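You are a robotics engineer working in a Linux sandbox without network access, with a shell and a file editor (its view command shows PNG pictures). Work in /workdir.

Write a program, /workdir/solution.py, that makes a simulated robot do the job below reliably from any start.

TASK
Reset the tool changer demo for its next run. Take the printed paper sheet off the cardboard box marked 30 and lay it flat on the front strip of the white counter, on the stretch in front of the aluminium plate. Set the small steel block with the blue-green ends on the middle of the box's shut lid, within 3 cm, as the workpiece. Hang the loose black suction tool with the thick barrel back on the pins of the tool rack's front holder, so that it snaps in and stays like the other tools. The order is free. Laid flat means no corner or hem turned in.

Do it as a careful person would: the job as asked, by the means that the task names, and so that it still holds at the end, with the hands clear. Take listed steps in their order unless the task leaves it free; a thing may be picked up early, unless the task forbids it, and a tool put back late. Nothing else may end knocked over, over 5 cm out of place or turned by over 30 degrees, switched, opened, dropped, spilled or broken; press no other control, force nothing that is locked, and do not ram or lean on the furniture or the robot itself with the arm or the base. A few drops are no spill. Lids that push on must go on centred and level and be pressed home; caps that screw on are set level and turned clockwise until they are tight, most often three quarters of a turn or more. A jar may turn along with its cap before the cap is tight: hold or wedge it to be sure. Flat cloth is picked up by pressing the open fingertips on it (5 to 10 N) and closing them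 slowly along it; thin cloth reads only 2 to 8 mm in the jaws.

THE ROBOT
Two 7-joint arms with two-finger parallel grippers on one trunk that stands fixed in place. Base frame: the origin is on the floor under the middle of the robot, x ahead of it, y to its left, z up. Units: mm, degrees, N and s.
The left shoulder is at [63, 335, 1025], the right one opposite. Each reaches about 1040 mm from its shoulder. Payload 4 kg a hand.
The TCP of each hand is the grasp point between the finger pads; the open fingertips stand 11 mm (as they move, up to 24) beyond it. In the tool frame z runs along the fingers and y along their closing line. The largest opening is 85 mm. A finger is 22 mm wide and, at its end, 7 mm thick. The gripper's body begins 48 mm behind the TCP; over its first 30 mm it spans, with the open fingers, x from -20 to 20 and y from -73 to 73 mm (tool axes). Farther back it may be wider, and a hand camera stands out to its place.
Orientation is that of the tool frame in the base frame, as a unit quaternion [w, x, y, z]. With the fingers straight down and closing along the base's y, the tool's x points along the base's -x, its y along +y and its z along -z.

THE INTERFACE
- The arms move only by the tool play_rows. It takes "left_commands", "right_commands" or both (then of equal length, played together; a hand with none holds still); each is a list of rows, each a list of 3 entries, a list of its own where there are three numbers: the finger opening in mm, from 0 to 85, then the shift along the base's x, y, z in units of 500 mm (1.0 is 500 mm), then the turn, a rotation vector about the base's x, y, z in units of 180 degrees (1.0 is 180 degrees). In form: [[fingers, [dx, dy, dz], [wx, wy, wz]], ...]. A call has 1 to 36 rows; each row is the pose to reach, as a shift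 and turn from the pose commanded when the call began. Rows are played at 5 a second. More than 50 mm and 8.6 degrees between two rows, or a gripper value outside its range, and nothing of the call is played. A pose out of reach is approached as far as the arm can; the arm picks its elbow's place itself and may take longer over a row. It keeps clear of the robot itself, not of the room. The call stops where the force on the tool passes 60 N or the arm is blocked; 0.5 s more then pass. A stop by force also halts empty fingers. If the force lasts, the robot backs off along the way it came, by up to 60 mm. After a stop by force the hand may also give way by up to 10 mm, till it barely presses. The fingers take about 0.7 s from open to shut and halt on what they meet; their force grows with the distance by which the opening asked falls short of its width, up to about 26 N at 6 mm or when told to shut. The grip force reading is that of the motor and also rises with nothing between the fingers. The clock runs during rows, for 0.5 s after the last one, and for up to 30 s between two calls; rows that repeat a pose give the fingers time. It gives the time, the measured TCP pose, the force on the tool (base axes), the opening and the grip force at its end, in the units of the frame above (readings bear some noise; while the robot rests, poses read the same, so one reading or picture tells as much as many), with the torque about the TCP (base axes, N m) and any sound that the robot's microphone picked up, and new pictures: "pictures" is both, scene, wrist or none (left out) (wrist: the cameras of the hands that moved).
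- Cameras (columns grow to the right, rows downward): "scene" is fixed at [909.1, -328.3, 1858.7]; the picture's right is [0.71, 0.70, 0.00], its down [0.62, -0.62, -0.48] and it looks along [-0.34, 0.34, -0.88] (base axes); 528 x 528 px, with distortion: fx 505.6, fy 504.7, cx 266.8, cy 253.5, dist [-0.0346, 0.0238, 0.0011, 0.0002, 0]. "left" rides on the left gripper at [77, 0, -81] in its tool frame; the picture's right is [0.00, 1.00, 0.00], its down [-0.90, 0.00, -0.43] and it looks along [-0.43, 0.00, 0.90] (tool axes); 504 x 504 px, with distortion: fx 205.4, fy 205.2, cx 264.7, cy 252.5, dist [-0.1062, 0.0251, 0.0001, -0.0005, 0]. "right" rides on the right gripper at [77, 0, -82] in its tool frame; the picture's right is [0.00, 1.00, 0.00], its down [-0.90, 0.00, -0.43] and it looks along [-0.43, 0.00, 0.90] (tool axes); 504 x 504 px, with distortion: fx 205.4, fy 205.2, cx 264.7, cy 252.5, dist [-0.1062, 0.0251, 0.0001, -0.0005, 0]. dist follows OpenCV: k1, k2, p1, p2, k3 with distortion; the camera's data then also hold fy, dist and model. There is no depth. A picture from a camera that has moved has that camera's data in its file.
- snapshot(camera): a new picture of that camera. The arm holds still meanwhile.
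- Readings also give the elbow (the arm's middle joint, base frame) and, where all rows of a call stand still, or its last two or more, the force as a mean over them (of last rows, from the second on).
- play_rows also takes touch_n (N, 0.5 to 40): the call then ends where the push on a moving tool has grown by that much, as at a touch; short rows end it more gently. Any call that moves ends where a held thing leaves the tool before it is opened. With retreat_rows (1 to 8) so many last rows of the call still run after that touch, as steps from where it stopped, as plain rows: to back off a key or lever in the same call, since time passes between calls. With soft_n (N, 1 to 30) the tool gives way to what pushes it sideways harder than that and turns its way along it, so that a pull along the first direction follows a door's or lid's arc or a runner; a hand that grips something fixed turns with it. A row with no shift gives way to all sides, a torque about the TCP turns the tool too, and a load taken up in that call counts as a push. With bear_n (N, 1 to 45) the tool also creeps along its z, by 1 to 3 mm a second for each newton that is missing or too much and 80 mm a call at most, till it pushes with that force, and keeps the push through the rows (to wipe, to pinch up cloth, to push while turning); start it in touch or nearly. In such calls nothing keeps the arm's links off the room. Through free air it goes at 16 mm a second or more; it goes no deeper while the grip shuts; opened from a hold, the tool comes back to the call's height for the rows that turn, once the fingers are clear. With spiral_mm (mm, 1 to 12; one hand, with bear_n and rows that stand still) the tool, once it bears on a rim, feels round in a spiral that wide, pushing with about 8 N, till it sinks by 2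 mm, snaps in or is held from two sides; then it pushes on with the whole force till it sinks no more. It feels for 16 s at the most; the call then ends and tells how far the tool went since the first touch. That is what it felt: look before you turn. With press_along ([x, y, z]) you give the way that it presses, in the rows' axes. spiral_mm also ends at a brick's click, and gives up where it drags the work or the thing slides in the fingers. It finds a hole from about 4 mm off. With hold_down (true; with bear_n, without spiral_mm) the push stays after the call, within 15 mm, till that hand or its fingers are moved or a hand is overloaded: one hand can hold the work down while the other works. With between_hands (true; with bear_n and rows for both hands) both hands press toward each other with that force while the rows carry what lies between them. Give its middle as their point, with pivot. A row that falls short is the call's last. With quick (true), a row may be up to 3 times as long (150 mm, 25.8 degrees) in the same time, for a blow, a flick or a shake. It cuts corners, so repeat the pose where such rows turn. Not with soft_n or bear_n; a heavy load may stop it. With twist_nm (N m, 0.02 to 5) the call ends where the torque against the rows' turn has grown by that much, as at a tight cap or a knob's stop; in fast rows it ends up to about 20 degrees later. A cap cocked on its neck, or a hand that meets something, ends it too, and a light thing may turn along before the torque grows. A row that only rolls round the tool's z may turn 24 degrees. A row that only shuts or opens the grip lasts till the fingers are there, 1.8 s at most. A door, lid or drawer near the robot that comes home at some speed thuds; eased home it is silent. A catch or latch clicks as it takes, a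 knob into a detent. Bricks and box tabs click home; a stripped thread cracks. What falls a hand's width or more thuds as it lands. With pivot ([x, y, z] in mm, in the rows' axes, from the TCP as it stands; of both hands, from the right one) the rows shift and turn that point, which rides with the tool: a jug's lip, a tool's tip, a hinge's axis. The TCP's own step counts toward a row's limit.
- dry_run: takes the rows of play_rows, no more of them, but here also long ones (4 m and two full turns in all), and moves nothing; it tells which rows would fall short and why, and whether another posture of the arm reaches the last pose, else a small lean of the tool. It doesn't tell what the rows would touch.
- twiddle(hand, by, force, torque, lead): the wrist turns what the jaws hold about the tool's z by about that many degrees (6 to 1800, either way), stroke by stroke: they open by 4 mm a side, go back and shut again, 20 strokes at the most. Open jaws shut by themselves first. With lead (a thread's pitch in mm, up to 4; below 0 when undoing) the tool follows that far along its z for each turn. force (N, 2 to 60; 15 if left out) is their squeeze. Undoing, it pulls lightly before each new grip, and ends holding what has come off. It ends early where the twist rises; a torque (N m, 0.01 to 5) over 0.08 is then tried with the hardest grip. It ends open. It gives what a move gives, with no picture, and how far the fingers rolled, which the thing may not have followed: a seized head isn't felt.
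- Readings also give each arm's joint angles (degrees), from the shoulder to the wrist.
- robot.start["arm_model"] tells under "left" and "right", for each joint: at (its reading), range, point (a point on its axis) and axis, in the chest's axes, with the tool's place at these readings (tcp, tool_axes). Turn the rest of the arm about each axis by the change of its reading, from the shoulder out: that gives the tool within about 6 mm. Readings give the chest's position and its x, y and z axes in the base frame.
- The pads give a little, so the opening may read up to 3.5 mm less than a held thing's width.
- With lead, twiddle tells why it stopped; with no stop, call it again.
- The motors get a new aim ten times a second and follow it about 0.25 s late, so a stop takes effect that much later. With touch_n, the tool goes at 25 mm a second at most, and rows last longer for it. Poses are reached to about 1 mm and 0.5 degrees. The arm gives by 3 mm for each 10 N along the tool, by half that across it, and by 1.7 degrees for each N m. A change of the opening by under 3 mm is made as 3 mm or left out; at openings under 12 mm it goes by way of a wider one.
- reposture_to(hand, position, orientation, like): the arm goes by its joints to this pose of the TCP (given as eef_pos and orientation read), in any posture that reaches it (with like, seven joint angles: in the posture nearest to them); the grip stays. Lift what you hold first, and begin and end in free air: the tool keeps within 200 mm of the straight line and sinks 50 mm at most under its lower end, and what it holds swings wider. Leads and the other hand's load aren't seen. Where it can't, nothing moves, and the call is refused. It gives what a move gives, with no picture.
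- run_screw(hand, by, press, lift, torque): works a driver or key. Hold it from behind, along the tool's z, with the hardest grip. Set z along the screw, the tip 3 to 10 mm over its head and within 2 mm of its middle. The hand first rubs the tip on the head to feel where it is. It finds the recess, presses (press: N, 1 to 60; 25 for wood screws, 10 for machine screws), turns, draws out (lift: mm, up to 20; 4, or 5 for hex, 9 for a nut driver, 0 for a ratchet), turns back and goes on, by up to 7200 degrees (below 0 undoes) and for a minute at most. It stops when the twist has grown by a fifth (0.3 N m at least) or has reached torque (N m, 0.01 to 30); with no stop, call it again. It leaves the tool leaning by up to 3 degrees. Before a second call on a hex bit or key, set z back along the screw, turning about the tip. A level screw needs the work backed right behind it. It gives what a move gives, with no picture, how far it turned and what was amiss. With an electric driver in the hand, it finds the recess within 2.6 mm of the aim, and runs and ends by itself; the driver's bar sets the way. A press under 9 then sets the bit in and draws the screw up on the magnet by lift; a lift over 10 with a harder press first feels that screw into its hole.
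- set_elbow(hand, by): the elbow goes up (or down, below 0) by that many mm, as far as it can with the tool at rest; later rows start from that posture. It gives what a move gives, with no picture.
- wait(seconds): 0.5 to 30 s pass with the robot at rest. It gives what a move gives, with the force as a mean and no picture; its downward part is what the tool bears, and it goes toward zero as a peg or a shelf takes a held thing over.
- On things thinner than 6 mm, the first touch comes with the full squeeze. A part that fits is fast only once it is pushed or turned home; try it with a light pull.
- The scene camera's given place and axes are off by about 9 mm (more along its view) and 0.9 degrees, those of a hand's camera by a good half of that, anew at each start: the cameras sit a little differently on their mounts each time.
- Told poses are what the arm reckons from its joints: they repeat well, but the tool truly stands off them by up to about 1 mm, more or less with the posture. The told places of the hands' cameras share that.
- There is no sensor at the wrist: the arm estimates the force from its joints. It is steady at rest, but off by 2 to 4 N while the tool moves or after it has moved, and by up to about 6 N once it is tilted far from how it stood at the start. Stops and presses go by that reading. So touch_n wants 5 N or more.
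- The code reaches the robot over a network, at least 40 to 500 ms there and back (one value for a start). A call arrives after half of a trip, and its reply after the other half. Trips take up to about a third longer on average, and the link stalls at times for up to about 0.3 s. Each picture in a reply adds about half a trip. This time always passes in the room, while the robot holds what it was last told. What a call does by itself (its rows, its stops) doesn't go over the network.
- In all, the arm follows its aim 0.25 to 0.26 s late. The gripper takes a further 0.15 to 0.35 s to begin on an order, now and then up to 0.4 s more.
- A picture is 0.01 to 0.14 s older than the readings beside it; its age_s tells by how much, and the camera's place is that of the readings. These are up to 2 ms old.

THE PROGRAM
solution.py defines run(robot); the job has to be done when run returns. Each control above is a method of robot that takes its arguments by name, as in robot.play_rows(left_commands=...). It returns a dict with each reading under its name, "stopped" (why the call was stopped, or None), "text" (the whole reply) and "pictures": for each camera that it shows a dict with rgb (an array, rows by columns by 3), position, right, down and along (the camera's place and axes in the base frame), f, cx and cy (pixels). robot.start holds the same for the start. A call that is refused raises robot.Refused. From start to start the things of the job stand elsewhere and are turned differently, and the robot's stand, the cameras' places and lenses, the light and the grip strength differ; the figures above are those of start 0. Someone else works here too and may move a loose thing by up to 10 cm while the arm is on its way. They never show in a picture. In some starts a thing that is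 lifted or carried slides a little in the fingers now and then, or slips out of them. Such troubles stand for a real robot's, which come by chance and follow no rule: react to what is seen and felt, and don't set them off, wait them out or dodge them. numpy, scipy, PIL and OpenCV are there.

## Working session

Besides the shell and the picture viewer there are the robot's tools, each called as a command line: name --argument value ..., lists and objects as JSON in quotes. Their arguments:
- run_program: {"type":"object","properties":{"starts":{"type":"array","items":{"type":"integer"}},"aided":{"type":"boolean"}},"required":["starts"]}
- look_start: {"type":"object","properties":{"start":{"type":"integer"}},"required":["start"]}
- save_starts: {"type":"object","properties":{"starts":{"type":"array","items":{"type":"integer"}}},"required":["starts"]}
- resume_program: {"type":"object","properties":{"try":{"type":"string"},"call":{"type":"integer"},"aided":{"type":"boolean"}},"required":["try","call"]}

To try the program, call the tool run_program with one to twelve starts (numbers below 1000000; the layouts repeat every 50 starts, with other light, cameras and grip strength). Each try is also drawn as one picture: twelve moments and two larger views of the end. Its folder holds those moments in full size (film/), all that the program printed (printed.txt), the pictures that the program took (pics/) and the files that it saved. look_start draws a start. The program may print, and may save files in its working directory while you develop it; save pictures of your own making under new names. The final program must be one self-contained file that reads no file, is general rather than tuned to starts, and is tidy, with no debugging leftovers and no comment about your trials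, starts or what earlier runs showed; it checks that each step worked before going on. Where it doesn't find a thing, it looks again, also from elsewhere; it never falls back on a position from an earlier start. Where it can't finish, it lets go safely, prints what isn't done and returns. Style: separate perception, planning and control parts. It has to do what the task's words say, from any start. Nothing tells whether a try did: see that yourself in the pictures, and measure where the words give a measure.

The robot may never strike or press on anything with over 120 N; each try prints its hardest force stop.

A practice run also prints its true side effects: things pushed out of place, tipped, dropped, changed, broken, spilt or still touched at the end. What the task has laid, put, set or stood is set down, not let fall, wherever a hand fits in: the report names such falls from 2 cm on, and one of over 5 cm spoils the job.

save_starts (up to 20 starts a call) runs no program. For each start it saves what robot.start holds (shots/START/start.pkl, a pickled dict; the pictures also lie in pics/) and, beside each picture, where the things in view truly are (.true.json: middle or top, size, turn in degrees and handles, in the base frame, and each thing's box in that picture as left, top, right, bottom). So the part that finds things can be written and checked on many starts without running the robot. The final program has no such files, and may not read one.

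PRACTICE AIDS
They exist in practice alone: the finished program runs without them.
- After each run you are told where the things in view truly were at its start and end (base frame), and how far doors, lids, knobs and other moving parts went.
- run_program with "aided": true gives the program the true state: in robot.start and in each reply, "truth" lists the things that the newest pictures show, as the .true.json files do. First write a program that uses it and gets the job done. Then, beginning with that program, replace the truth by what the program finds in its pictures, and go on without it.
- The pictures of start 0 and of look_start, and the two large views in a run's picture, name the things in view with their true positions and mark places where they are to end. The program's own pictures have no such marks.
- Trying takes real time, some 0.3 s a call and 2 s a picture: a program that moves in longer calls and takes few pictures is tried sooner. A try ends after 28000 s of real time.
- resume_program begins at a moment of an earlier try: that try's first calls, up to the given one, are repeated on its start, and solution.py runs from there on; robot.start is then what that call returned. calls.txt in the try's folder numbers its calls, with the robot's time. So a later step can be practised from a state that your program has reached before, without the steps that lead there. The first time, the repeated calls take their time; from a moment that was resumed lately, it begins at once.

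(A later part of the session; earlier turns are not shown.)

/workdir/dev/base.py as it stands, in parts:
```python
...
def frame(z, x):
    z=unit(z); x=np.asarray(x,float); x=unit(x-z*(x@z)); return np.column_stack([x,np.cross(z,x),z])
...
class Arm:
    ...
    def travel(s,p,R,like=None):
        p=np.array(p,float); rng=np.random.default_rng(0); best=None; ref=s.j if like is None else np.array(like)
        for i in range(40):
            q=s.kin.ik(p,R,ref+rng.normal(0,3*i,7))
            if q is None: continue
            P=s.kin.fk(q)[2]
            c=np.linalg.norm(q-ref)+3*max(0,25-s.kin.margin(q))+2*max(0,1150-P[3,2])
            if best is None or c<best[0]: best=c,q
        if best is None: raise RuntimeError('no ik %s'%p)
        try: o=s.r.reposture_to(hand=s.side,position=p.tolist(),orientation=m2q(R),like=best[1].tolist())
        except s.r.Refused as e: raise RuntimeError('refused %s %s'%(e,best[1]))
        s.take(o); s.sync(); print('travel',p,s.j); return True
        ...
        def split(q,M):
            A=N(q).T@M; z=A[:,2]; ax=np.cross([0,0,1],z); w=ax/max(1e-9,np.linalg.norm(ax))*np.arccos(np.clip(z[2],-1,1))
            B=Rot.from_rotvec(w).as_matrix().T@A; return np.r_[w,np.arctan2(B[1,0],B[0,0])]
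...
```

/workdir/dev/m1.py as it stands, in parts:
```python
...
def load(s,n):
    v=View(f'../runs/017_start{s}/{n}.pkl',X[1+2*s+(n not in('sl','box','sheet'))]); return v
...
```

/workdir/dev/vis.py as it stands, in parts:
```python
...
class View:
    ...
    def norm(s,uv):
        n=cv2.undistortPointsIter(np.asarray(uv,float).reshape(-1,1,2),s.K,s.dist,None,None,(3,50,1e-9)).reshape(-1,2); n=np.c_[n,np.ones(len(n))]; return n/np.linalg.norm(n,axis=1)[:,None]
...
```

View /workdir/pics/a.png

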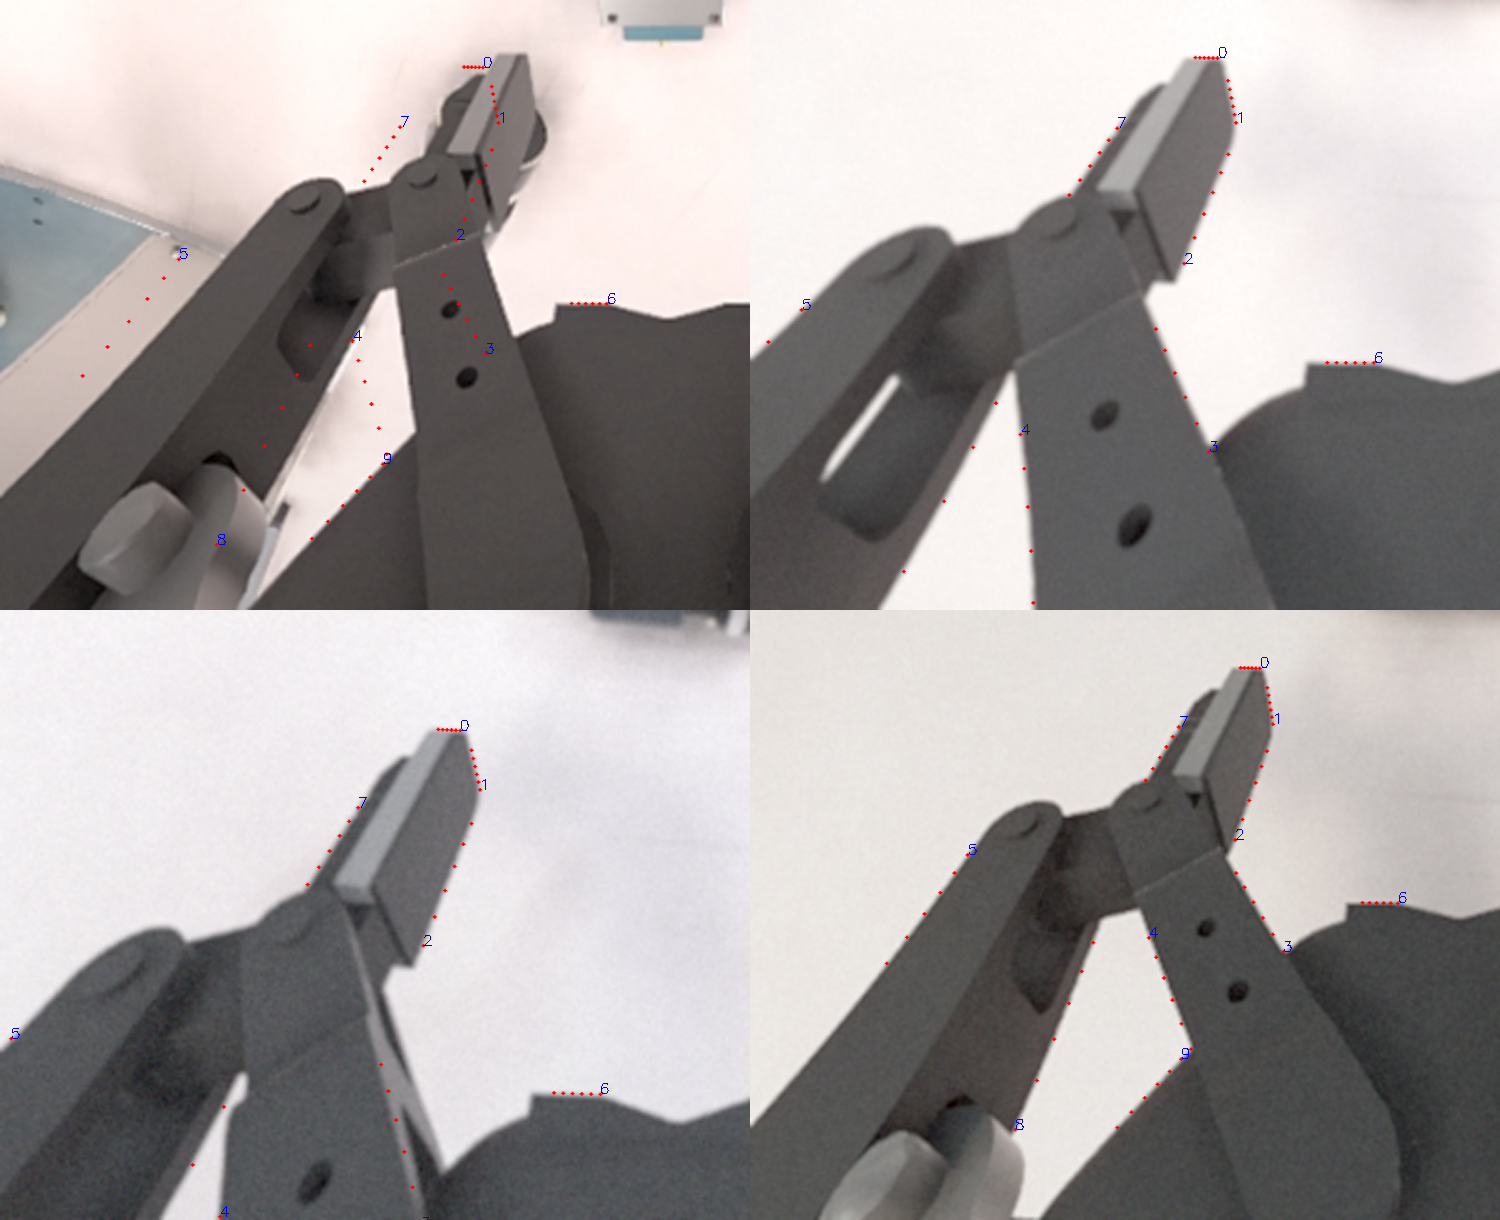

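```bash
mkdir -p /workdir/src; cd /workdir/src; cat > a_geometry.py <<'E'
"""Reset the tool changer demo.

The sheet goes from the box onto the counter, the steel block onto the box's lid and the
suction tool onto the rack's front holder. Lengths are in mm and angles in degrees. A pose is
a 4 x 4 matrix in the base frame; a grasp is the hand's pose in the frame of the thing held.
"""
from collections import namedtuple
from itertools import product

import cv2
import numpy as np
from numpy.linalg import inv, norm
from scipy.spatial.transform import Rotation

# ======================================================================================
# Geometry
# ======================================================================================


def shift(x=0.0, y=0.0, z=0.0):
    pose = np.eye(4)
    pose[:3, 3] = x, y, z
    return pose


def turn(x=0.0, y=0.0, z=0.0):
    """Turn by a rotation vector."""
    pose = np.eye(4)
    pose[:3, :3] = cv2.Rodrigues(np.radians([x, y, z], dtype=float))[0]
    return pose


def spot(pose):
    return pose[:3, 3]


def attitude(pose):
    return shift(*-spot(pose)) @ pose


def turn_vector(pose):
    return Rotation.from_matrix(pose[:3, :3]).as_rotvec(degrees=True)


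def heading(vector):
    return np.degrees(np.arctan2(vector[1], vector[0]))


def placed(pose, points):
    return np.asarray(points, float) @ pose[:3, :3].T + spot(pose)


def apart(first, second):
    """Distance and angle between two poses."""
    between = inv(first) @ second
    return norm(spot(between)), norm(turn_vector(between))


def agree(first, second, distance, angle):
    gap, twist = apart(first, second)
    return gap <= distance and twist <= angle


def lattice(xs, ys, zs):
    return np.array(list(product(*map(np.atleast_1d, (xs, ys, zs)))), float)


# ======================================================================================
# The things' shapes
# ======================================================================================
# sheet: origin in its middle, x toward the title.
# box:   origin in the middle of the lid, x away from the side marked 30.
# block: origin in the middle of its foot, x through the blue-green ends.
# tool:  origin on its axis between the pin holes, y toward the head's end face, holes facing -z.
# rack:  origin where the front holder takes the tool's origin, x along the rack to the back.
# edge:  origin on the counter's front edge, x onto the counter.

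COUNTER_HEIGHT = 850.0
LID_HEIGHT = COUNTER_HEIGHT + 68.0
SEAT_HEIGHT = COUNTER_HEIGHT + 200.6
SEAT_TILT = turn(x=45)
SHEET_HALF = np.array([53.5, 82.5])
BOX_HALF = np.array([55.5, 84.0])
BLOCK_WIDTH = 47.0
TOOL_RADIUS = 24.0
TOOL_MIDDLE = shift(y=-35)
END_FACE = 7.5
STRIP_DEPTH = 250.0
PLATE_SPAN = (23.0, 313.0)  # along the counter, leftward from the rack's origin
FULLY_OPEN = 85.0


def finger_reach(opening):
    """How far the fingertips stand beyond the TCP; they swing on parallel links."""
    return np.sqrt(57.15 ** 2 - (opening / 2 - 4.9) ** 2) - 32.5


E
cat > b_perception.py <<'E'
# ======================================================================================
# Perception
# ======================================================================================
# A thing's look is a list of contrasts: pairs of points on it, of which the first shows more
# of a cue (dark, teal, ...) than the second. Its pose is the one that bears out most of them.

Contrast = namedtuple("Contrast", "cue more less weight")
Look = namedtuple("Look", "contrasts height cue anchor size threshold")


def contrast(cue, points, offsets, weight=1.0):
    """Each of the points against its neighbours at each of the offsets."""
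    points = np.reshape(points, (-1, 3))
    more = np.concatenate([points for _ in offsets])
    return Contrast(cue, more, np.concatenate([points + offset for offset in offsets]), weight)


def border(cue, points, outward, gaps, weight=1.0):
    """An edge through the points, across which the cue falls in the outward direction."""
    steps = [np.multiply(outward, gap) for gap in gaps]
    return Contrast(cue, np.concatenate([points - step for step in steps]),
                    np.concatenate([points + step for step in steps]), weight)


def both_ways(*offsets):
    return [np.multiply(offset, sign) for offset in offsets for sign in (1, -1)]


def outline(cue, xs, ys, z, gaps, weight=1.0, count=4):
    """The four edges of a level rectangle."""
    along_x, along_y = (np.linspace(*span, count + 2)[1:-1] for span in (xs, ys))
    points = np.concatenate([lattice(x, along_y, z) for x in xs] + [lattice(along_x, y, z) for y in ys])
    return border(cue, points, np.repeat(both_ways((-1, 0, 0), (0, -1, 0)), count, axis=0), gaps, weight)


def circle(radius, y, angles):
    """Points round the tool's axis, at angles from its z."""
    angles = np.radians(angles)
    return np.column_stack([radius * np.sin(angles), np.full(len(angles), y), radius * np.cos(angles)])


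def moved(pose, contrasts):
    return [c._replace(more=placed(pose, c.more), less=placed(pose, c.less)) for c in contrasts]


def sheet_look():
    return Look([
        outline("dark", (-22.5, 1), (29.5, 45.5), 0, (1.5, 4)),
        contrast("green", lattice((-18, -11, -4), (34, 41), 0), [(0, -42, 0)], 0.5),
        contrast("dark", lattice((-16, 2.5, 20.5), (-22.5, -17.5), 0), both_ways((7, 0, 0)) + [(0, 9, 0)]),
        contrast("dark", lattice(42.5, np.linspace(-21, 71, 12), 0), both_ways((6, 0, 0))),
        contrast("dark", lattice((-19, -13, -0.5, 5, 17.5, 23), (-34, -46, -58), 0), [(0, 38, 0)], 0.3),
    ], COUNTER_HEIGHT, "green", (-11, 37.5, 0), 8, 0.4)


def box_look():
    front = [
        outline("green", (-61, -3), (37, 83), 0, (2, 5)),
        border("dark", lattice(np.linspace(-55, -8, 6), 37, 0), (0, -1, 0), (2, 5), 0.5),
        border("dark", lattice(-62, np.linspace(42, 78, 5), 0), (-1, 0, 0), (1.5, 4), 0.5),
        contrast("dark", lattice(-17.5, np.linspace(-43, 26, 10), 0), both_ways((7, 0, 0)), 0.7),
        contrast("dark", lattice((-51, -45), np.linspace(-70, -40, 6), 0), [(15, 0, 0)], 0.5),
    ]
    upright = shift(x=-BOX_HALF[0]) @ turn(y=-90)
    return Look(moved(upright, front), LID_HEIGHT, "green", placed(upright, (-32, 60, 0)), 14, 0.35)


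def block_look():
    ends = lattice((-21, 21), (-10, -3, 3, 10), 17.5)
    return Look([
        contrast("teal", ends, [ends * (-0.7, 0, 0), ends * (1.2, 0, 0), np.sign(ends) * (0, 24, 0)], 2),
        outline("teal", (-24.3, -17.5), (-15, 15), 18, (1.5, 3), 0.7),
        outline("teal", (17.5, 24.3), (-15, 15), 18, (1.5, 3), 0.7),
        contrast("dark", lattice((-13.5, 13.5), (-19, 19), 19), both_ways((3, 0, 0), (0, 3, 0)), 0.4),
    ], COUNTER_HEIGHT, "teal", (21, 0, 15), 6, 0.45)


def tool_look():
    flanks = lattice((-24, 24), (-64, -56, -48, -40, -8, -3, 3), 0)
    crown = np.linspace(-45, 45, 7)
    return Look([
        border("black", flanks, np.sign(flanks) * (1, 0, 0), (4, 9, 16), 2),
        border("black", lattice((-19, -12, 12, 19), END_FACE, 0), (0, 1, 0), (3, 8, 16)),
        border("black", lattice((-14, -8, 8, 14), -76, 0), (0, -1, 0), (8, 16)),
        contrast("light", circle(23.3, -15.3, crown), [(0, 6, 0), (0, 12, 0), (0, -12, 0)], 1.5),
    ], COUNTER_HEIGHT + TOOL_RADIUS, "black", (0, -35, 0), 20, 0.5)


def rack_look():
    """The touch probe on the second holder: its black head and its red tip."""
    tip = (75.1, -68.2, 0)
    head = np.array([75, -2, 0])
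    around = placed(inv(SEAT_TILT), [(np.cos(a), np.sin(a), 0) for a in np.radians(range(60, 301, 30))])
    probe = [
        contrast("red", tip, both_ways((9, 0, 0), (0, 6, -6))),
        border("black", head + 27 * around, around, (12, 20)),
    ]
    return Look(moved(SEAT_TILT, probe), SEAT_HEIGHT, "red", placed(SEAT_TILT, tip), 3, 0.5)


def holder_contrasts():
    """The empty front holder from close by: pins and screws, with the probe's tip for the heading."""
    pins = lattice((-13, 13), 0, np.linspace(-19, -9, 6))
    screws = [(-20.3, 3.7, -44.8), (20.3, 3.7, -44.8), (-30, -2.3, -32.8), (-30, -2.3, -58.8)]
    return moved(SEAT_TILT, [
        border("dark", pins + (1.9, 0, 0), (1, 0, 0), (0.7, 1.6), 0.6),
        border("dark", pins - (1.9, 0, 0), (-1, 0, 0), (0.7, 1.6), 0.6),
        border("dark", lattice((-14, -12, 12, 14), 0, -6.8), (0, 0, 1), (1, 3), 0.4),
        contrast("dark", screws[:2], both_ways((2.2, 0, 0), (0, 0, 2.6), (6, 0, 0))),
        contrast("dark", screws[2:], both_ways((2, 0, 0), (0, 0, 5)), 0.5),
        contrast("red", (75.1, -68.2, 0), both_ways((4, 0, 0), (0, 3, -3)), 0.5),
    ])


def head_contrasts():
    """The round parts of the tool's head, seen from the side of z."""
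    angles = np.arange(0, 360, 15)
    return [
        border("black", circle(22.2, END_FACE, angles), circle(1, 0, angles), (0.7, 1.4), 3),
        contrast("light", circle(23.3, -15.3, np.linspace(-50, 50, 7)), both_ways((0, 5, 0))),
    ]


def end_face_contrasts():
    """The gold contacts, studs and socket, which tell how the tool is rolled."""
    contacts = lattice((-4.95, -1.65, 1.65, 4.95), END_FACE, (11.3, 14.3, 17.3))
    studs = circle(10, END_FACE, (-160, -103, -51, 51, 103, 160))
    return [
        contrast("gold", contacts, [placed(turn(y=angle), contacts) - contacts for angle in (-60, 60)]),
        contrast("glint", contacts, both_ways((1.65, 0, 0), (0, 0, 1.5))),
        contrast("glint", studs, both_ways((1.6, 0, 0), (0, 0, 1.6)), 0.5),
        *moved(turn(x=-90), [outline("black", (-6.2, 6.2), (-6.2, 6.2), END_FACE, (0.8,), 0.7)]),
    ]


def gripper_contrasts():
    """Edges of the fully open gripper as its own camera sees them, in the tool frame."""
    edges = np.array([
        [10.2, -47.6, 8.6, 10.2, -43.0, 8.5], [3.1, -42.6, 10.5, -8.3, -42.6, 10.3],
        [-10.7, -42.6, 3.1, -10.7, -42.6, -22.9], [17.0, -29.5, -49.4, 17.0, -21.0, -59.3],
        [17.1, -28.1, -69.4, 17.1, -37.3, -58.6], [12.1, -71.5, -60.9, 12.1, -73.4, -45.9],
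        [10.45, -13.2, -48.85, 10.45, -8.3, -48.85], [7.1, -56.1, -24.6, 7.1, -56.0, -9.4],
        [-11.8, -61.6, -44.6, -11.8, -58.5, -68.3], [7.8, -36.6, -73.0, 7.5, -32.4, -66.9],
    ]).reshape(-1, 2, 3)
    edges = np.concatenate([edges, edges[:, ::-1] * (1, -1, 1)])
    points = np.concatenate([np.linspace(first, last, 6) for first, last in edges])
    along = np.repeat(edges[:, 1] - edges[:, 0], 6, axis=0)
    sight = points - (77, 0, -82)
    outward = np.cross(along, sight)
    outward *= (norm(sight, axis=1) / norm(outward, axis=1))[:, None]
    return [[border("black", points, outward, gaps)] for gaps in ((0.012, 0.03), (0.005,))]


LOOKS = {"sheet": sheet_look(), "box": box_look(), "block": block_look(), "tool": tool_look(), "rack": rack_look()}


class View:
    """A hand camera's picture, reduced to cues that can be read at points in space."""

    def __init__(self, picture, camera, hand=None, opening=FULLY_OPEN):
        self.picture = picture
        self.camera = camera
        rgb = cv2.GaussianBlur(picture["rgb"].astype(np.float32), (0, 0), 0.6)
        bright = rgb.sum(axis=2)
        red, green, blue = np.moveaxis(rgb / np.median(rgb[bright >= np.percentile(bright, 80)], axis=0), 2, 0)
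        grey = (red + green + blue) / 3
        self.cues = {
            "light": 2.5 * grey,
            "glint": 2 * np.log(grey + 0.1),
            "dark": -3 * np.log(grey + 0.3),
            "black": -np.log(np.minimum(grey, 1) + 0.1),
            "teal": 4 * np.maximum(np.minimum(green, blue) - red, 0) / (grey + 0.2),
            "green": 10 * (green - 0.6 * red - 0.4 * blue) / (grey + 0.2),
            "red": 3 * np.maximum(red - np.maximum(green, blue), 0) / (grey + 0.2),
            "gold": 4 * (red - blue) / (grey + 0.2),
        }
        if hand is not None:
            hidden = self._behind_gripper(inv(hand) @ camera, opening)
            for cue in self.cues.values():
                cue[hidden] = np.nan

    def _behind_gripper(self, mount, opening):
        rows, columns = self.picture["rgb"].shape[:2]
        reach, side = finger_reach(opening), opening / 2
        half = [(0, 0, -35), (-11, side - 4, -28), (-11, side - 2, reach), (13, side - 2, reach),
                (13, side + 14, reach), (16, side + 30, reach - 36), (16, side + 38, -70)]
        corners = self._pixels(placed(inv(mount), np.concatenate([np.multiply(half, (1, -1, 1))[::-1], half])))
        below = [(columns, corners[-1, 1]), (columns, rows), (0, rows), (0, corners[0, 1])]
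        polygon = np.concatenate([corners, below]).astype(np.int32)
        return cv2.fillPoly(np.zeros((rows, columns), np.uint8), [polygon], 1) > 0

    def _pixels(self, points):
        """Pixels of points that are given in the camera's frame."""
        lens = self.picture
        k1, k2, p1, p2, k3 = map(float, lens["dist"])
        depth = np.maximum(points[..., 2], 1)
        x, y = np.clip(points[..., 0] / depth, -3, 3), np.clip(points[..., 1] / depth, -3, 3)
        r = x * x + y * y
        scale = 1 + r * (k1 + r * (k2 + r * k3)) + 2 * (p1 * y + p2 * x)
        return np.stack([lens["f"] * (x * scale + p2 * r) + lens["cx"] - 0.5,
                         lens["fy"] * (y * scale + p1 * r) + lens["cy"] - 0.5], axis=-1)

    def read(self, cue, poses, points):
        """The cue at each of the points (columns) for each of the poses (rows); NaN where unseen."""
        seen_from = (inv(self.camera) @ poses).astype(np.float32)
        local = points.astype(np.float32) @ seen_from[:, :3, :3].transpose(0, 2, 1) + seen_from[:, None, :3, 3]
        return cv2.remap(self.cues[cue], self._pixels(local).astype(np.float32), None, cv2.INTER_LINEAR,
                         borderValue=np.nan)


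def mean_of_seen(readings):
    return np.nansum(readings, axis=0) / np.maximum(np.isfinite(readings).sum(axis=0), 1)


def score(views, contrasts, poses):
    """How well the views bear out the contrasts at each of the poses, from -1 to 1."""
    poses = np.reshape(poses, (-1, 4, 4))
    total = 0
    for cue, more, less, weight in contrasts:
        readings = np.array([view.read(cue, poses, np.concatenate([more, less])) for view in views])
        total += weight * mean_of_seen(np.tanh(np.subtract(*np.split(readings, 2, axis=2)))).mean(axis=1)
    return total / sum(c.weight for c in contrasts)


def refine(views, contrasts, pose, spread, rounds=12, samples=150):
    """The best pose near the given one, and its score, by the cross-entropy method.

    spread is the doubt in the pose's own x, y, z and about these axes; zero keeps one fixed.
    """
    random = np.random.default_rng(0)
    mean, root = np.zeros(6), np.diag(np.array(spread, float))
    for _ in range(rounds):
        steps = mean + random.standard_normal((samples, len(root))) @ root
        changes = np.tile(np.eye(4), (samples, 1, 1))
        changes[:, :3, :3] = Rotation.from_rotvec(steps[:, 3:], degrees=True).as_matrix()
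        changes[:, :3, 3] = steps[:, :3]
        best = steps[np.argsort(-score(views, contrasts, pose @ changes))[:samples // 10]]
        root, mean = (best - mean) / np.sqrt(len(best)), best.mean(axis=0)
    pose = pose @ shift(*mean[:3]) @ turn(*mean[3:])
    return pose, score(views, contrasts, pose)[0]


def best_of(fits):
    return max(fits, key=lambda fit: fit[1])


def find(views, look):
    """The pose of a thing that stands level anywhere within reach, or None."""
    cell = 3
    xs, ys = np.arange(280, 1060, cell), np.arange(-700, 600, cell)
    anchor = np.array(look.anchor)
    lines = np.array([shift(x=x, z=look.height + anchor[2]) for x in xs])
    plan = mean_of_seen([view.read(look.cue, lines, lattice(0, ys, 0)) for view in views])
    blobs = cv2.GaussianBlur(plan, (0, 0), look.size / cell) - cv2.GaussianBlur(plan, (0, 0), 2 * look.size / cell)
    peaks = np.argwhere(blobs == cv2.dilate(blobs, np.ones((7, 7))))
    peaks = peaks[np.argsort(-blobs[tuple(peaks.T)])[:40]]
    turns = np.array([turn(z=angle) @ shift(*-anchor) for angle in range(0, 360, 5)])
    guesses = []
    for row, column in peaks:
        poses = lines[row] @ shift(y=ys[column]) @ turns
        guesses.append(best_of(zip(poses, score(views, look.contrasts, poses))))
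    guesses.sort(key=lambda guess: -guess[1])
    spread = (look.size / 2, look.size / 2, 0, 0, 0, 5)
    pose, quality = best_of(refine(views, look.contrasts, guess, spread) for guess, _ in guesses[:4])
    LOG(quality)  #DEV
    return pose if quality > look.threshold else None


def told_camera(picture):
    camera = shift(*picture["position"])
    camera[:3, :3] = Rotation.from_matrix(np.column_stack([picture[k] for k in ("right", "down", "along")])).as_matrix()
    return camera


def mount_error(pictures, mount):
    """How a hand camera sits off its told mount, from where it sees the fully open gripper."""
    views = [View(picture, mount) for picture in pictures]
    wide, narrow = gripper_contrasts()
    span = np.arange(-16, 17, 2)
    poses = np.array([shift(*offset) for offset in lattice(span, span, span)])
    gripper, _ = best_of(zip(poses, score(views, wide, poses)))
    gripper, _ = refine(views, wide, gripper, (1.5, 1.5, 1.5, 0.3, 0.3, 0.3))
    gripper, quality = refine(views, narrow, gripper, (0.5, 0.5, 0.5, 0.4, 0.4, 0.4), rounds=25, samples=300)
    LOG(quality)  #DEV
    return inv(mount) @ inv(gripper) @ mount


E
cat > ../dev/pt.py <<'E'
import pickle,time,glob
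Q=[]
def LOG(*a): Q.append(a[0])
exec(open('/workdir/src/a_geometry.py').read()+open('/workdir/src/b_perception.py').read())
np.set_printoptions(precision=2,suppress=True,linewidth=170)
SS=[11,12,16,23,34,37,39,43,48,6]
def vec(T): return np.r_[spot(T),turn_vector(T)]
def handpose(p,R):
    T=shift(*p); T[:3,:3]=R; return T
def start(s): return pickle.load(open(f'/workdir/shots/{s}/start.pkl','rb'))
def pic(s,n):
    if n in('left','right'):
        d=start(s); q=d[n+'_orientation']; return dict(d['pictures'][n],tcp=d[n+'_eef_pos'],R=Rotation.from_quat(q[1:]+q[:1]).as_matrix(),width=85)
    return pickle.load(open(f'/workdir/runs/017_start{s}/{n}.pkl','rb'))
def mount(s,side):
    p=pic(s,side); return inv(handpose(p['tcp'],p['R']))@told_camera(p)
def sideof(n): return 'left' if n in('left','sl','box','sheet') else 'right'
def view(s,n):
    p=pic(s,n); return View(p,told_camera(p)@CAL[s,sideof(n)],handpose(p['tcp'],p['R']),p['width'])
def truth(s,name):
    for n in ('sr','sl','tool','block'):
        for t in pic(s,n)['truth']:
            if t['name']==name: return t
def tpose(s,k):
    H=np.array(truth(s,'front tool holder')['centre'])
    if k=='rack': return shift(*H)@turn(z=-3)@shift(*placed(SEAT_TILT,(0,-4,36)))
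    if k=='box': return shift(*H+[-27,185.3,-110])
    if k=='sheet': return shift(*H+[-27.7,185.3,-110])
    if k=='tool': return shift(*H+[-103,-176,-154])@turn(z=180)@shift(y=35)
    t=truth(s,'small sample block'); return shift(*t['centre'][:2],850)@turn(z=t['yaw'])
def draw(v,contrasts,pose,size=400,pad=15):
    P=[v._pixels(placed(inv(v.camera)@pose,np.concatenate([getattr(c,k) for c in contrasts]))) for k in('more','less')]
    lo=np.concatenate(P).min(0)-pad; n=(np.concatenate(P).max(0)+pad-lo).max(); k=size/n
    im=cv2.warpAffine(np.ascontiguousarray(v.picture['rgb'][...,::-1]),np.array([[k,0,-lo[0]*k],[0,k,-lo[1]*k]]),(size,size),flags=cv2.INTER_CUBIC)
    for p,c in zip(P,((0,0,255),(0,255,0))):
        for q in p: cv2.circle(im,tuple(((q-lo)*k*16).astype(int).tolist()),14,c,-1,cv2.LINE_AA,4)
    return im
def sheet(ims,cols,out='/workdir/pics/a.png'):
    ims=list(ims)
    while len(ims)%cols: ims.append(np.zeros_like(ims[0]))
    cv2.imwrite(out,np.vstack([np.hstack(ims[i:i+cols]) for i in range(0,len(ims),cols)]))
try: CAL=pickle.load(open('/workdir/dev/cal.pkl','rb'))
except Exception: CAL={}
E
cd ../dev; cat > t1.py <<'E'
exec(open('pt.py').read())
X=np.load('X2.npy')
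for s in SS:
    for side,ns in (('left',['left','sl']),('right',['right','sr'])):
        t=time.time(); CAL[s,side]=E=mount_error([pic(s,n) for n in ns],mount(s,side)); t=time.time()-t
        print(s,side,vec(E)-X[1+2*s+(side=='right'),:6],'%.2f %.1fs'%(Q[-1],t),end=' ')
        print(vec(mount_error([pic(s,n) for n in (['tool','rack','pin0','pin3'] if side=='right' else ['box'])],mount(s,side)))-vec(E))
pickle.dump(CAL,open('cal.pkl','wb'))
E
python3 t1.py
```

```text
11 left [-1.11  0.27 -0.1   0.23  0.41 -0.24] 0.39 0.7s [ 0.05  0.04 -0.07  0.04  0.01  0.04]
11 right [-0.08  3.16 -0.23  0.33 -0.24  0.01] 0.36 0.5s [-0.27 -0.26 -0.02 -0.13  0.13 -0.1 ]
12 left [-0.14 -0.04 -0.26  0.06  0.05 -0.14] 0.42 0.6s [-0.02 -0.32  0.1  -0.26  0.03  0.02]
12 right [ 0.86  1.27 -0.47  0.87 -0.14  0.11] 0.27 0.5s [ 0.12 -0.53  0.19 -0.32 -0.16 -0.13]
16 left [ 0.15  0.06 -0.18  0.1  -0.08  0.09] 0.45 0.5s [ 0.06 -0.05  0.01 -0.05 -0.05 -0.01]
16 right [0.65 0.3  0.27 0.06 0.09 0.11] 0.47 0.5s [ 0.06  0.19 -0.11  0.14 -0.08 -0.07]
23 left [ 0.3   0.04  0.31  0.07 -0.13 -0.11] 0.40 0.5s [ 0.02  0.34 -0.24  0.24 -0.03 -0.02]
23 right [ 0.85 -0.77 -0.27 -0.11 -0.11  0.01] 0.50 0.5s [-0.09  0.09 -0.07  0.07  0.03 -0.03]
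34 left [-0.09  0.5   0.05  0.3   0.06 -0.01] 0.43 0.5s [-0.25  0.14 -0.04  0.1   0.13 -0.02]
34 right [-0.33 -0.47 -0.62  0.09  0.14 -0.09] 0.52 0.6s [-0.02 -0.16  0.1  -0.13  0.01 -0.02]
37 left [-0.06 -0.22 -0.19  0.08  0.1  -0.11] 0.48 0.5s [ 0.08 -0.07 -0.08 -0.03  0.    0.07]
37 right [ 0.55  0.09 -0.14  0.03 -0.01 -0.02] 0.53 0.5s [-0.08 -0.01 -0.   -0.    0.03 -0.01]
39 left [ 0.11 -0.36  0.09 -0.08  0.21  0.05] 0.50 0.5s [ 0.27 -0.08 -0.03 -0.09 -0.16  0.01]
39 right [-0.47  0.02 -0.43  0.44  0.11  0.17] 0.36 0.5s [-0.13 -0.42  0.16 -0.29  0.03 -0.1 ]
43 left [ 0.3   0.27 -0.05  0.07 -0.11  0.22] 0.46 0.5s [-0.14 -0.17  0.09 -0.1   0.03 -0.05]
43 right [ 0.26  0.09 -0.47  0.39 -0.35  0.18] 0.40 0.6s [-0.55 -0.31  0.15 -0.15  0.27 -0.11]
48 left [-0.19 -0.02 -0.1   0.08  0.05 -0.06] 0.51 0.6s [ 0.1  -0.21 -0.02 -0.09 -0.07  0.01]
48 right [ 0.14  1.14 -0.17  0.54 -0.14  0.02] 0.49 0.5s [-0.02 -0.17  0.   -0.08  0.02 -0.01]
6 left [-0.25 -0.06 -0.18  0.09 -0.01  0.07] 0.34 0.5s [-0.06 -0.15  0.04 -0.08  0.01 -0.01]
6 right [ 0.02  0.08 -0.28  0.35 -0.04  0.04] 0.38 0.5s [-0.18 -0.54  0.15 -0.39  0.11  0.01]
```

```bash
cd /workdir/dev; cat > t2.py <<'E'
exec(open('pt.py').read())
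N=shift(77.1,0,-81.7); N[:3,:3]=np.column_stack([[0,1,0],[-.90215,0,-.43142],[-.43142,0,.90215]])
for s in (11,12,48,23):
    print(s,vec(CAL[s,'right']))
    for n in ('left','sl','right','sr','pin1','face','block'):
        p=pic(s,n); print('  ',n,vec(inv(N)@inv(handpose(p['tcp'],p['R']))@told_camera(p)))
E
python3 t2.py
```

```text
11 [-4.83  9.44  7.61  0.43  0.36  0.25]
   left [-0.1   0.18  0.09  0.11  0.04 -0.01]
   sl [ 0.16 -0.06  0.33  0.05 -0.04  0.01]
   right [ 0.46 -2.65  0.04  0.12  0.02  0.04]
   sr [-0.32 -1.8  -0.12  0.06  0.07 -0.01]
   pin1 [-0.1  -1.67 -0.13  0.13 -0.01 -0.03]
   face [ 0.54 -1.59  0.52  0.03  0.08 -0.02]
   block [-0.6  -2.34  0.22  0.1   0.09  0.01]
12 [-1.02 -4.74  9.1   1.28 -0.56 -0.17]
   left [ 0.15  0.18  0.31  0.07 -0.09  0.08]
   sl [ 0.13 -0.3   0.09  0.06  0.11  0.12]
   right [-0.3  -0.17 -0.02  0.01 -0.11  0.01]
   sr [ 0.17  0.02 -0.01  0.07  0.1   0.1 ]
   pin1 [ 0.5   0.15 -0.13 -0.01  0.08  0.03]
   face [ 0.58 -0.05 -0.27  0.01 -0.1   0.13]
   block [ 0.54  0.03 -0.19  0.07  0.11  0.16]
48 [-0.35 -3.76 -4.12  0.47  0.25  0.24]
   left [0.   0.09 0.04 0.1  0.06 0.06]
   sl [ 0.58 -0.68  0.12  0.04 -0.09  0.12]
   right [ 0.   -0.15 -0.24  0.1   0.1   0.04]
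   sr [-0.11  0.31 -0.13  0.05  0.02 -0.06]
   pin1 [-0.3   0.69 -0.5   0.09 -0.04 -0.  ]
   face [ 0.6   0.55 -0.15  0.06 -0.06 -0.1 ]
   block [ 0.59  0.45  0.03 -0.   -0.05 -0.05]
23 [-1.12  0.3  -2.73  0.12 -0.48  0.03]
   left [-0.2   0.13 -0.27  0.09  0.06  0.1 ]
   sl [ 0.29 -0.21  0.38 -0.08 -0.11  0.13]
   right [-0.6   0.76  0.25  0.12  0.04  0.08]
   sr [ 0.38 -0.02  0.09  0.03 -0.    0.01]
   pin1 [ 0.19  0.03 -0.15  0.   -0.07  0.02]
   face [-0.21  0.22 -0.41 -0.06 -0.05 -0.02]
   block [ 0.12  0.53  0.17  0.15 -0.04  0.08]
```

```bash
cd /workdir/dev; cat > t2.py <<'E'
exec(open('pt.py').read())
N=shift(77.1,0,-81.7); N[:3,:3]=np.column_stack([[0,1,0],[-.90215,0,-.43142],[-.43142,0,.90215]])
X=np.load('X2.npy')[1:,:6]
D=np.array([vec(inv(N)@mount(s,k)) for s in range(50) for k in('left','right')])
print(np.median(D,0),D.std(0))
for i in np.argsort(-norm(D[:,:3],axis=1))[:8]: print(i//2,i%2,D[i],X[i])
for s in SS:
    d=np.array([vec(inv(N)@inv(handpose(p['tcp'],p['R']))@told_camera(p)) for p in [pic(s,n) for n in 'right sr rack pin0 pin1 pin2 pin3 tool face block'.split()]])
    print(s,d.mean(0),d.std(0))
    H=np.array(truth(s,'front tool holder')['centre']); Pn=H+placed(turn(z=-3),[0,-18,12])
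    print('     ',[pic(s,'pin%d'%i)['position']-Pn-c for i,c in enumerate([[-45,-5,85],[-45,35,80],[-50,-40,75],[-85,0,55]])])
E
python3 t2.py
```

```text
[0.   0.22 0.04 0.08 0.   0.01] [0.33 0.43 0.25 0.06 0.06 0.06]
11 1 [ 0.46 -2.65  0.04  0.12  0.02  0.04] [-4.75  6.28  7.84  0.1   0.6   0.24]
29 0 [ 0.09 -0.16  1.86  0.04 -0.02 -0.1 ] [  0.16  -2.24 -12.41  -0.22   0.16   0.56]
17 1 [-0.5   0.9   0.21  0.15 -0.01  0.01] [-5.61  2.83 -4.1  -0.05 -0.02 -0.13]
28 0 [-0.16 -0.99 -0.25  0.22  0.12 -0.04] [ 1.09  6.32  2.88  0.07 -0.67  0.23]
21 1 [-0.14  0.99  0.25  0.14 -0.11 -0.01] [  2.09   1.82 -10.95  -0.21   0.37   0.23]
23 1 [-0.6   0.76  0.25  0.12  0.04  0.08] [-1.96  1.07 -2.46  0.24 -0.38  0.02]
22 1 [-0.4   0.86  0.3   0.1   0.02 -0.01] [ 6.28  3.09  1.79 -0.25  0.07 -0.46]
33 0 [ 0.2  -0.89  0.02  0.07  0.08  0.01] [ 4.29  6.39  4.12  0.24 -0.18 -0.15]
11 [-0.08 -1.95  0.06  0.08  0.01  0.01] [0.37 0.36 0.3  0.05 0.06 0.03]
      [array([1.64, 0.78, 0.7 ]), array([1.34, 0.28, 0.3 ]), array([1.94, 1.78, 0.7 ]), array([1.44, 1.18, 1.2 ])]
12 [ 0.3   0.09 -0.11  0.03  0.05  0.07] [0.25 0.15 0.11 0.03 0.08 0.06]
      [array([-0.66, -0.22, -0.3 ]), array([-0.06,  0.08,  0.6 ]), array([-0.26,  0.38,  0.2 ]), array([ 0.64, -0.32,  0.1 ])]
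16 [ 0.29  0.16 -0.23  0.01  0.06 -0.01] [0.38 0.26 0.15 0.07 0.05 0.04]
      [array([-0.06, -1.02,  0.1 ]), array([-0.26, -0.92,  0.9 ]), array([ 0.14, -1.82,  1.  ]), array([-0.26, -0.42,  0.9 ])]
23 [ 0.26  0.1   0.03  0.05 -0.05  0.07] [0.4  0.32 0.2  0.06 0.05 0.06]
      [array([-0.66, -0.82,  0.2 ]), array([ 0.24, -0.52, -0.1 ]), array([ 0.04, -1.12,  0.  ]), array([ 0.74, -0.62,  0.4 ])]
34 [-0.11 -0.16  0.32  0.13  0.02  0.07] [0.31 0.38 0.23 0.06 0.06 0.07]
      [array([1.14, 0.18, 0.  ]), array([ 0.64,  0.58, -0.3 ]), array([ 1.04,  0.28, -0.3 ]), array([0.84, 0.88, 0.2 ])]
37 [ 0.17  0.03 -0.08  0.05  0.02  0.02] [0.29 0.23 0.17 0.05 0.04 0.05]
      [array([-0.66,  0.18,  0.5 ]), array([ 0.84, -1.02,  0.5 ]), array([-0.06, -0.02,  0.4 ]), array([ 0.44, -0.92,  0.4 ])]
39 [-0.13 -0.2   0.14  0.07  0.07 -0.05] [0.36 0.38 0.26 0.07 0.07 0.05]
      [array([ 0.44,  0.68, -0.4 ]), array([ 0.84,  0.78, -0.1 ]), array([0.34, 0.48, 0.5 ]), array([0.34, 0.68, 0.2 ])]
43 [-0.42 -0.03  0.07  0.01 -0.   -0.05] [0.34 0.35 0.18 0.06 0.05 0.06]
      [array([-0.36,  0.98, -0.1 ]), array([0.14, 0.48, 0.1 ]), array([0.64, 1.08, 0.2 ]), array([1.04, 0.68, 0.4 ])]
48 [-0.02  0.5  -0.24  0.07 -0.01 -0.04] [0.35 0.25 0.21 0.03 0.06 0.04]
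      [array([-0.56, -0.22,  0.  ]), array([-0.66,  0.28,  0.5 ]), array([-0.36, -0.82,  0.6 ]), array([-1.26, -0.12, -0.1 ])]
6 [-0.2  -0.3   0.11  0.03  0.02 -0.06] [0.28 0.39 0.31 0.05 0.04 0.07]
      [array([ 0.54,  0.38, -0.1 ]), array([0.14, 0.18, 0.3 ]), array([0.94, 0.28, 0.3 ]), array([0.34, 0.38, 0.1 ])]
```

```bash
cd /workdir/dev; cat >> pt.py <<'E'
NOM=shift(77.1,0,-81.7); NOM[:3,:3]=np.column_stack([[0,1,0],[-.90215,0,-.43142],[-.43142,0,.90215]])
def meanmount(s,side):
    return np.mean([inv(handpose(p['tcp'],p['R']))@told_camera(p) for p in [pic(s,n) for n in ('right sr rack pin0 pin1 pin2 pin3 tool face block' if side=='right' else 'left sl box sheet').split()]],0)
E
cat > t3.py <<'E'
exec(open('pt.py').read())
X=np.load('X2.npy'); A={};B={}
for s in SS:
    for side in ('left','right'):
        m=inv(meanmount(s,side)); A[s,side]=m@mount(s,side)@CAL[s,side]; x=X[1+2*s+(side=='right')]; B[s,side]=m@NOM@shift(*x[:3])@turn(*x[3:6])
pickle.dump((A,B),open('AB.pkl','wb'))
for CAL in (A,B):
    E=[];F=[]
    for s in SS:
        vs=[view(s,n) for n in('pin0','pin1','pin3')]; T=tpose(s,'rack')
        p,q=refine(vs,holder_contrasts(),T@shift(2,-2,1),(2,2,2,0,0,2),20,300); e=vec(inv(T@SEAT_TILT)@p@SEAT_TILT); E.append(e)
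        T=tpose(s,'tool'); p,q2=refine([view(s,'face')],head_contrasts()+end_face_contrasts(),T,(1,1,1,2,2,2),20,300); f=vec(inv(T)@p); F.append(f)
        print(s,e,'%.2f'%q,f,'%.2f'%q2)
    print('mean',np.mean(E,0),np.mean(F,0)); print('std',np.std(E,0),np.std(F,0))
E
python3 t3.py
```

```text
11 [ 0.25  1.92 -0.54  0.   -0.06 -0.06] 0.49 [-0.54 -0.54 -1.79  0.04 -0.02 -0.54] 0.56
12 [-0.88  1.22  0.37  0.   -0.27 -0.27] 0.53 [ 0.02 -0.15 -1.86  0.92 -0.41 -0.43] 0.59
16 [-0.26  0.15 -0.09  0.   -0.57 -0.57] 0.53 [-0.44 -0.56 -1.59  0.43 -0.4  -0.23] 0.67
23 [-0.74  1.36  0.59  0.   -0.54 -0.54] 0.53 [-0.13 -1.14 -0.9   0.15 -0.22  0.37] 0.69
34 [-0.39  1.63  0.58  0.   -0.45 -0.45] 0.55 [-0.64 -1.58 -1.19  0.33 -0.38 -0.53] 0.62
37 [-0.17  0.69 -0.05  0.   -0.49 -0.49] 0.56 [-0.47 -1.42 -1.76  0.03 -0.51 -0.55] 0.60
39 [-0.32  1.48  0.69  0.   -0.48 -0.48] 0.37 [-0.34 -0.86 -1.77  0.15 -0.47 -0.38] 0.54
43 [-0.85  2.83  0.99  0.   -0.36 -0.36] 0.49 [ 0.46 -1.51 -1.59 -0.01 -0.17 -0.27] 0.54
48 [-0.91  2.57  0.92  0.   -0.5  -0.5 ] 0.52 [ 0.33 -0.69 -1.07  0.95 -0.38 -0.2 ] 0.70
6 [ 0.24  0.3   0.16  0.   -0.23 -0.23] 0.49 [-0.52  0.16 -1.62  0.64 -0.19 -0.15] 0.66
mean [-0.4   1.41  0.36  0.   -0.4  -0.4 ] [-0.23 -0.83 -1.51  0.36 -0.31 -0.29]
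std [0.41 0.84 0.46 0.   0.15 0.15] [0.36 0.56 0.32 0.34 0.15 0.26]
11 [ 0.14  1.52 -0.85  0.   -0.14 -0.14] 0.50 [-0.44 -1.21 -1.64 -0.46 -0.09 -0.23] 0.56
12 [-1.05  0.77 -0.24  0.   -0.36 -0.36] 0.54 [-0.02 -1.34 -1.61  0.03 -0.43 -0.06] 0.59
16 [-0.22  0.05 -0.49  0.   -0.45 -0.45] 0.53 [-0.64 -0.76 -1.44  0.21 -0.27 -0.09] 0.67
23 [-0.72  1.49  0.47  0.   -0.49 -0.49] 0.52 [-0.27 -1.15 -0.89  0.16 -0.18  0.47] 0.69
34 [-0.47  1.57  0.46  0.   -0.42 -0.42] 0.55 [-0.73 -1.8  -1.14  0.26 -0.32 -0.58] 0.62
37 [-0.28  0.53 -0.11  0.   -0.49 -0.49] 0.55 [-0.43 -1.64 -1.66 -0.06 -0.44 -0.44] 0.60
39 [ 0.15 -0.34 -1.31  0.   -0.35 -0.35] 0.39 [-0.43 -1.7  -1.59 -0.4  -0.42 -0.32] 0.54
43 [-0.84  2.17  0.11  0.   -0.45 -0.45] 0.50 [ 0.46 -2.41 -1.38 -0.49 -0.23  0.03] 0.54
48 [-0.87  2.1   0.34  0.   -0.47 -0.47] 0.52 [ 0.25 -1.56 -0.96  0.38 -0.3  -0.1 ] 0.70
6 [ 0.04  0.03  0.26  0.   -0.41 -0.41] 0.49 [-0.38 -0.37 -1.49  0.19 -0.19 -0.1 ] 0.66
mean [-0.41  0.99 -0.14  0.   -0.4  -0.4 ] [-0.26 -1.39 -1.38 -0.02 -0.29 -0.14]
std [0.42 0.86 0.56 0.   0.1  0.1 ] [0.36 0.54 0.27 0.31 0.11 0.27]
```

```bash
cd /workdir/dev; python3 - <<'E'
p='../src/b_perception.py'; s=open(p).read()
s=s.replace('''    return [[border("black", points, outward, gaps)] for gaps in ((0.012, 0.03), (0.005,))]''','''    return [border("black", points, outward, (0.012, 0.03))], [border("light", points, -outward, (0.003,))]''')
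open(p,'w').write(s)
E
cat > t1.py <<'E'
exec(open('pt.py').read())
X=np.load('X2.npy'); D=[]
for s in SS:
    for side,ns in (('left',['left','sl']),('right',['right','sr'])):
        E=mount_error([pic(s,n) for n in ns],NOM); CAL[s,side]=inv(meanmount(s,side))@NOM@E
        D.append(vec(E)-X[1+2*s+(side=='right'),:6])
print(np.mean(D,0),np.std(D,0),np.abs(D).max(0),min(Q))
pickle.dump(CAL,open('cal.pkl','wb'))
D=np.array([vec(mount_error([pic(s,k)],NOM)) for s in range(50) for k in('left','right')])-X[1:,:6]
print(np.mean(D,0),np.std(D,0),np.abs(D).max(0),min(Q)); i=np.abs(D).max(1).argmax(); print(i,D[i],X[i+1])
E
python3 t1.py
cat > t4.py <<'E'
exec(open('pt.py').read())
import sys
tests=[('box','sl sr'),('box','box'),('sheet','box'),('sheet','sheet'),('block','left right sl sr'),('block','block'),('tool','sl sr'),('tool','tool'),('tool','face'),('rack','sl sr'),('rack','rack')]
for k,ns in tests:
    if sys.argv[1:] and k not in sys.argv: continue
    o=[]; t=time.time()
    for s in SS:
        L=LOOKS[k]._replace(threshold=-1); L=L._replace(height=918.3) if k=='sheet' else L
        p=find([view(s,n) for n in ns.split()],L); e=vec(inv(tpose(s,k))@p)
        if k=='block': e[5]=(e[5]+90)%180-90
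        o.append('%.0f,%.0f,%.0f q%.2f'%(e[0],e[1],e[5],Q[-1]))
    print(k,ns,'%.1fs'%((time.time()-t)/10),' | '.join(o))
E
python3 t4.py
```

```text
[ 0.18  0.1  -0.03  0.07 -0.07  0.04] [0.92 0.17 0.06 0.12 0.38 0.15] [3.93 0.54 0.19 0.41 1.6  0.63] 0.23272276064381003
[-0.    0.14 -0.09  0.12  0.01 -0.  ] [0.51 0.73 0.42 0.62 0.27 0.15] [4.48 7.17 4.13 6.16 2.41 1.3 ] 0.19017018369049765
28 [-4.48  7.17 -4.13  6.16  2.41 -1.3 ] [10.17 -4.72  8.01 -0.7   0.19 -0.02 -1.09]
box sl sr 0.4s -54,-637,-91 q0.24 | 3,5,-1 q0.38 | 174,300,178 q0.35 | -116,111,-172 q0.36 | 1,-0,0 q0.48 | 274,424,7 q0.35 | 219,-678,2 q0.25 | -19,-636,-91 q0.27 | -116,113,-173 q0.33 | 1,-1,0 q0.41
box box 0.2s 198,304,164 q0.42 | 213,301,163 q0.38 | 313,316,3 q0.38 | 195,381,170 q0.37 | 305,46,43 q0.29 | 296,450,13 q0.41 | 201,304,173 q0.39 | 2,0,0 q0.56 | -117,111,-173 q0.42 | 190,280,161 q0.37
sheet box 0.2s 1,1,0 q0.76 | 1,3,-1 q0.81 | 2,2,-0 q0.80 | 0,1,0 q0.72 | -1,1,0 q0.81 | -1,1,0 q0.72 | 1,1,-0 q0.77 | 1,1,-0 q0.76 | -0,1,0 q0.75 | -0,0,0 q0.70
sheet sheet 0.2s -0,0,0 q0.76 | 0,3,-1 q0.77 | 1,2,-0 q0.76 | -0,1,0 q0.72 | -0,1,-0 q0.78 | -0,1,0 q0.74 | 0,1,-0 q0.72 | 0,1,-0 q0.77 | -0,0,0 q0.71 | 0,0,0 q0.73
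block left right sl sr 0.5s -1,-2,1 q0.33 | 13,253,-5 q0.23 | 1,0,-0 q0.42 | 262,-66,-62 q0.34 | -61,263,87 q0.31 | 1,1,0 q0.37 | -175,-170,-16 q0.30 | 335,-213,45 q0.30 | 2,0,1 q0.37 | 67,-666,44 q0.28
block block 0.2s -0,1,-0 q0.70 | 0,0,0 q0.76 | 1,0,-0 q0.78 | -0,-0,0 q0.71 | -0,-1,-0 q0.73 | -1,0,1 q0.76 | 0,-1,-0 q0.67 | 0,0,0 q0.73 | 1,-1,1 q0.76 | 1,-0,1 q0.69
tool sl sr 0.2s -1,3,-3 q0.57 | -1,2,-2 q0.45 | 0,1,-4 q0.65 | 1,1,-4 q0.65 | 1,1,-3 q0.60 | -2,-66,177 q0.45 | 2,2,-5 q0.63 | 2,1,-4 q0.62 | 23,-5,-29 q0.52 | 2,3,-2 q0.59
tool tool 0.2s -1,1,-2 q0.79 | 0,2,-2 q0.81 | 0,2,-2 q0.83 | 0,2,-2 q0.82 | -0,2,-2 q0.82 | 0,2,-3 q0.81 | -0,2,-3 q0.79 | -1,1,-2 q0.80 | -0,1,-2 q0.83 | 0,2,-2 q0.82
tool face 0.2s 3,-58,-175 q0.58 | -5,-29,170 q0.52 | -2,-60,-179 q0.57 | -6,-30,168 q0.58 | 1,-61,-177 q0.56 | -1,-60,177 q0.57 | 1,3,-4 q0.71 | 1,-61,-178 q0.55 | 5,-31,-170 q0.55 | 2,-60,-176 q0.56
rack sl sr 0.1s 3,6,-3 q0.42 | 9,7,-4 q0.41 | 30,29,-26 q0.54 | 15,609,-136 q0.51 | 7,9,-7 q0.50 | 10,15,-11 q0.46 | 30,616,-133 q0.49 | 33,612,-134 q0.49 | 5,8,-4 q0.51 | 7,11,-8 q0.47
rack rack 0.1s -4,-9,8 q0.63 | -2,-5,3 q0.68 | -3,-5,3 q0.78 | 9,13,-11 q0.80 | -2,-4,2 q0.74 | 11,14,-12 q0.73 | 11,12,-11 q0.62 | -2,-5,4 q0.65 | -9,-18,13 q0.75 | -4,-6,4 q0.77
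```

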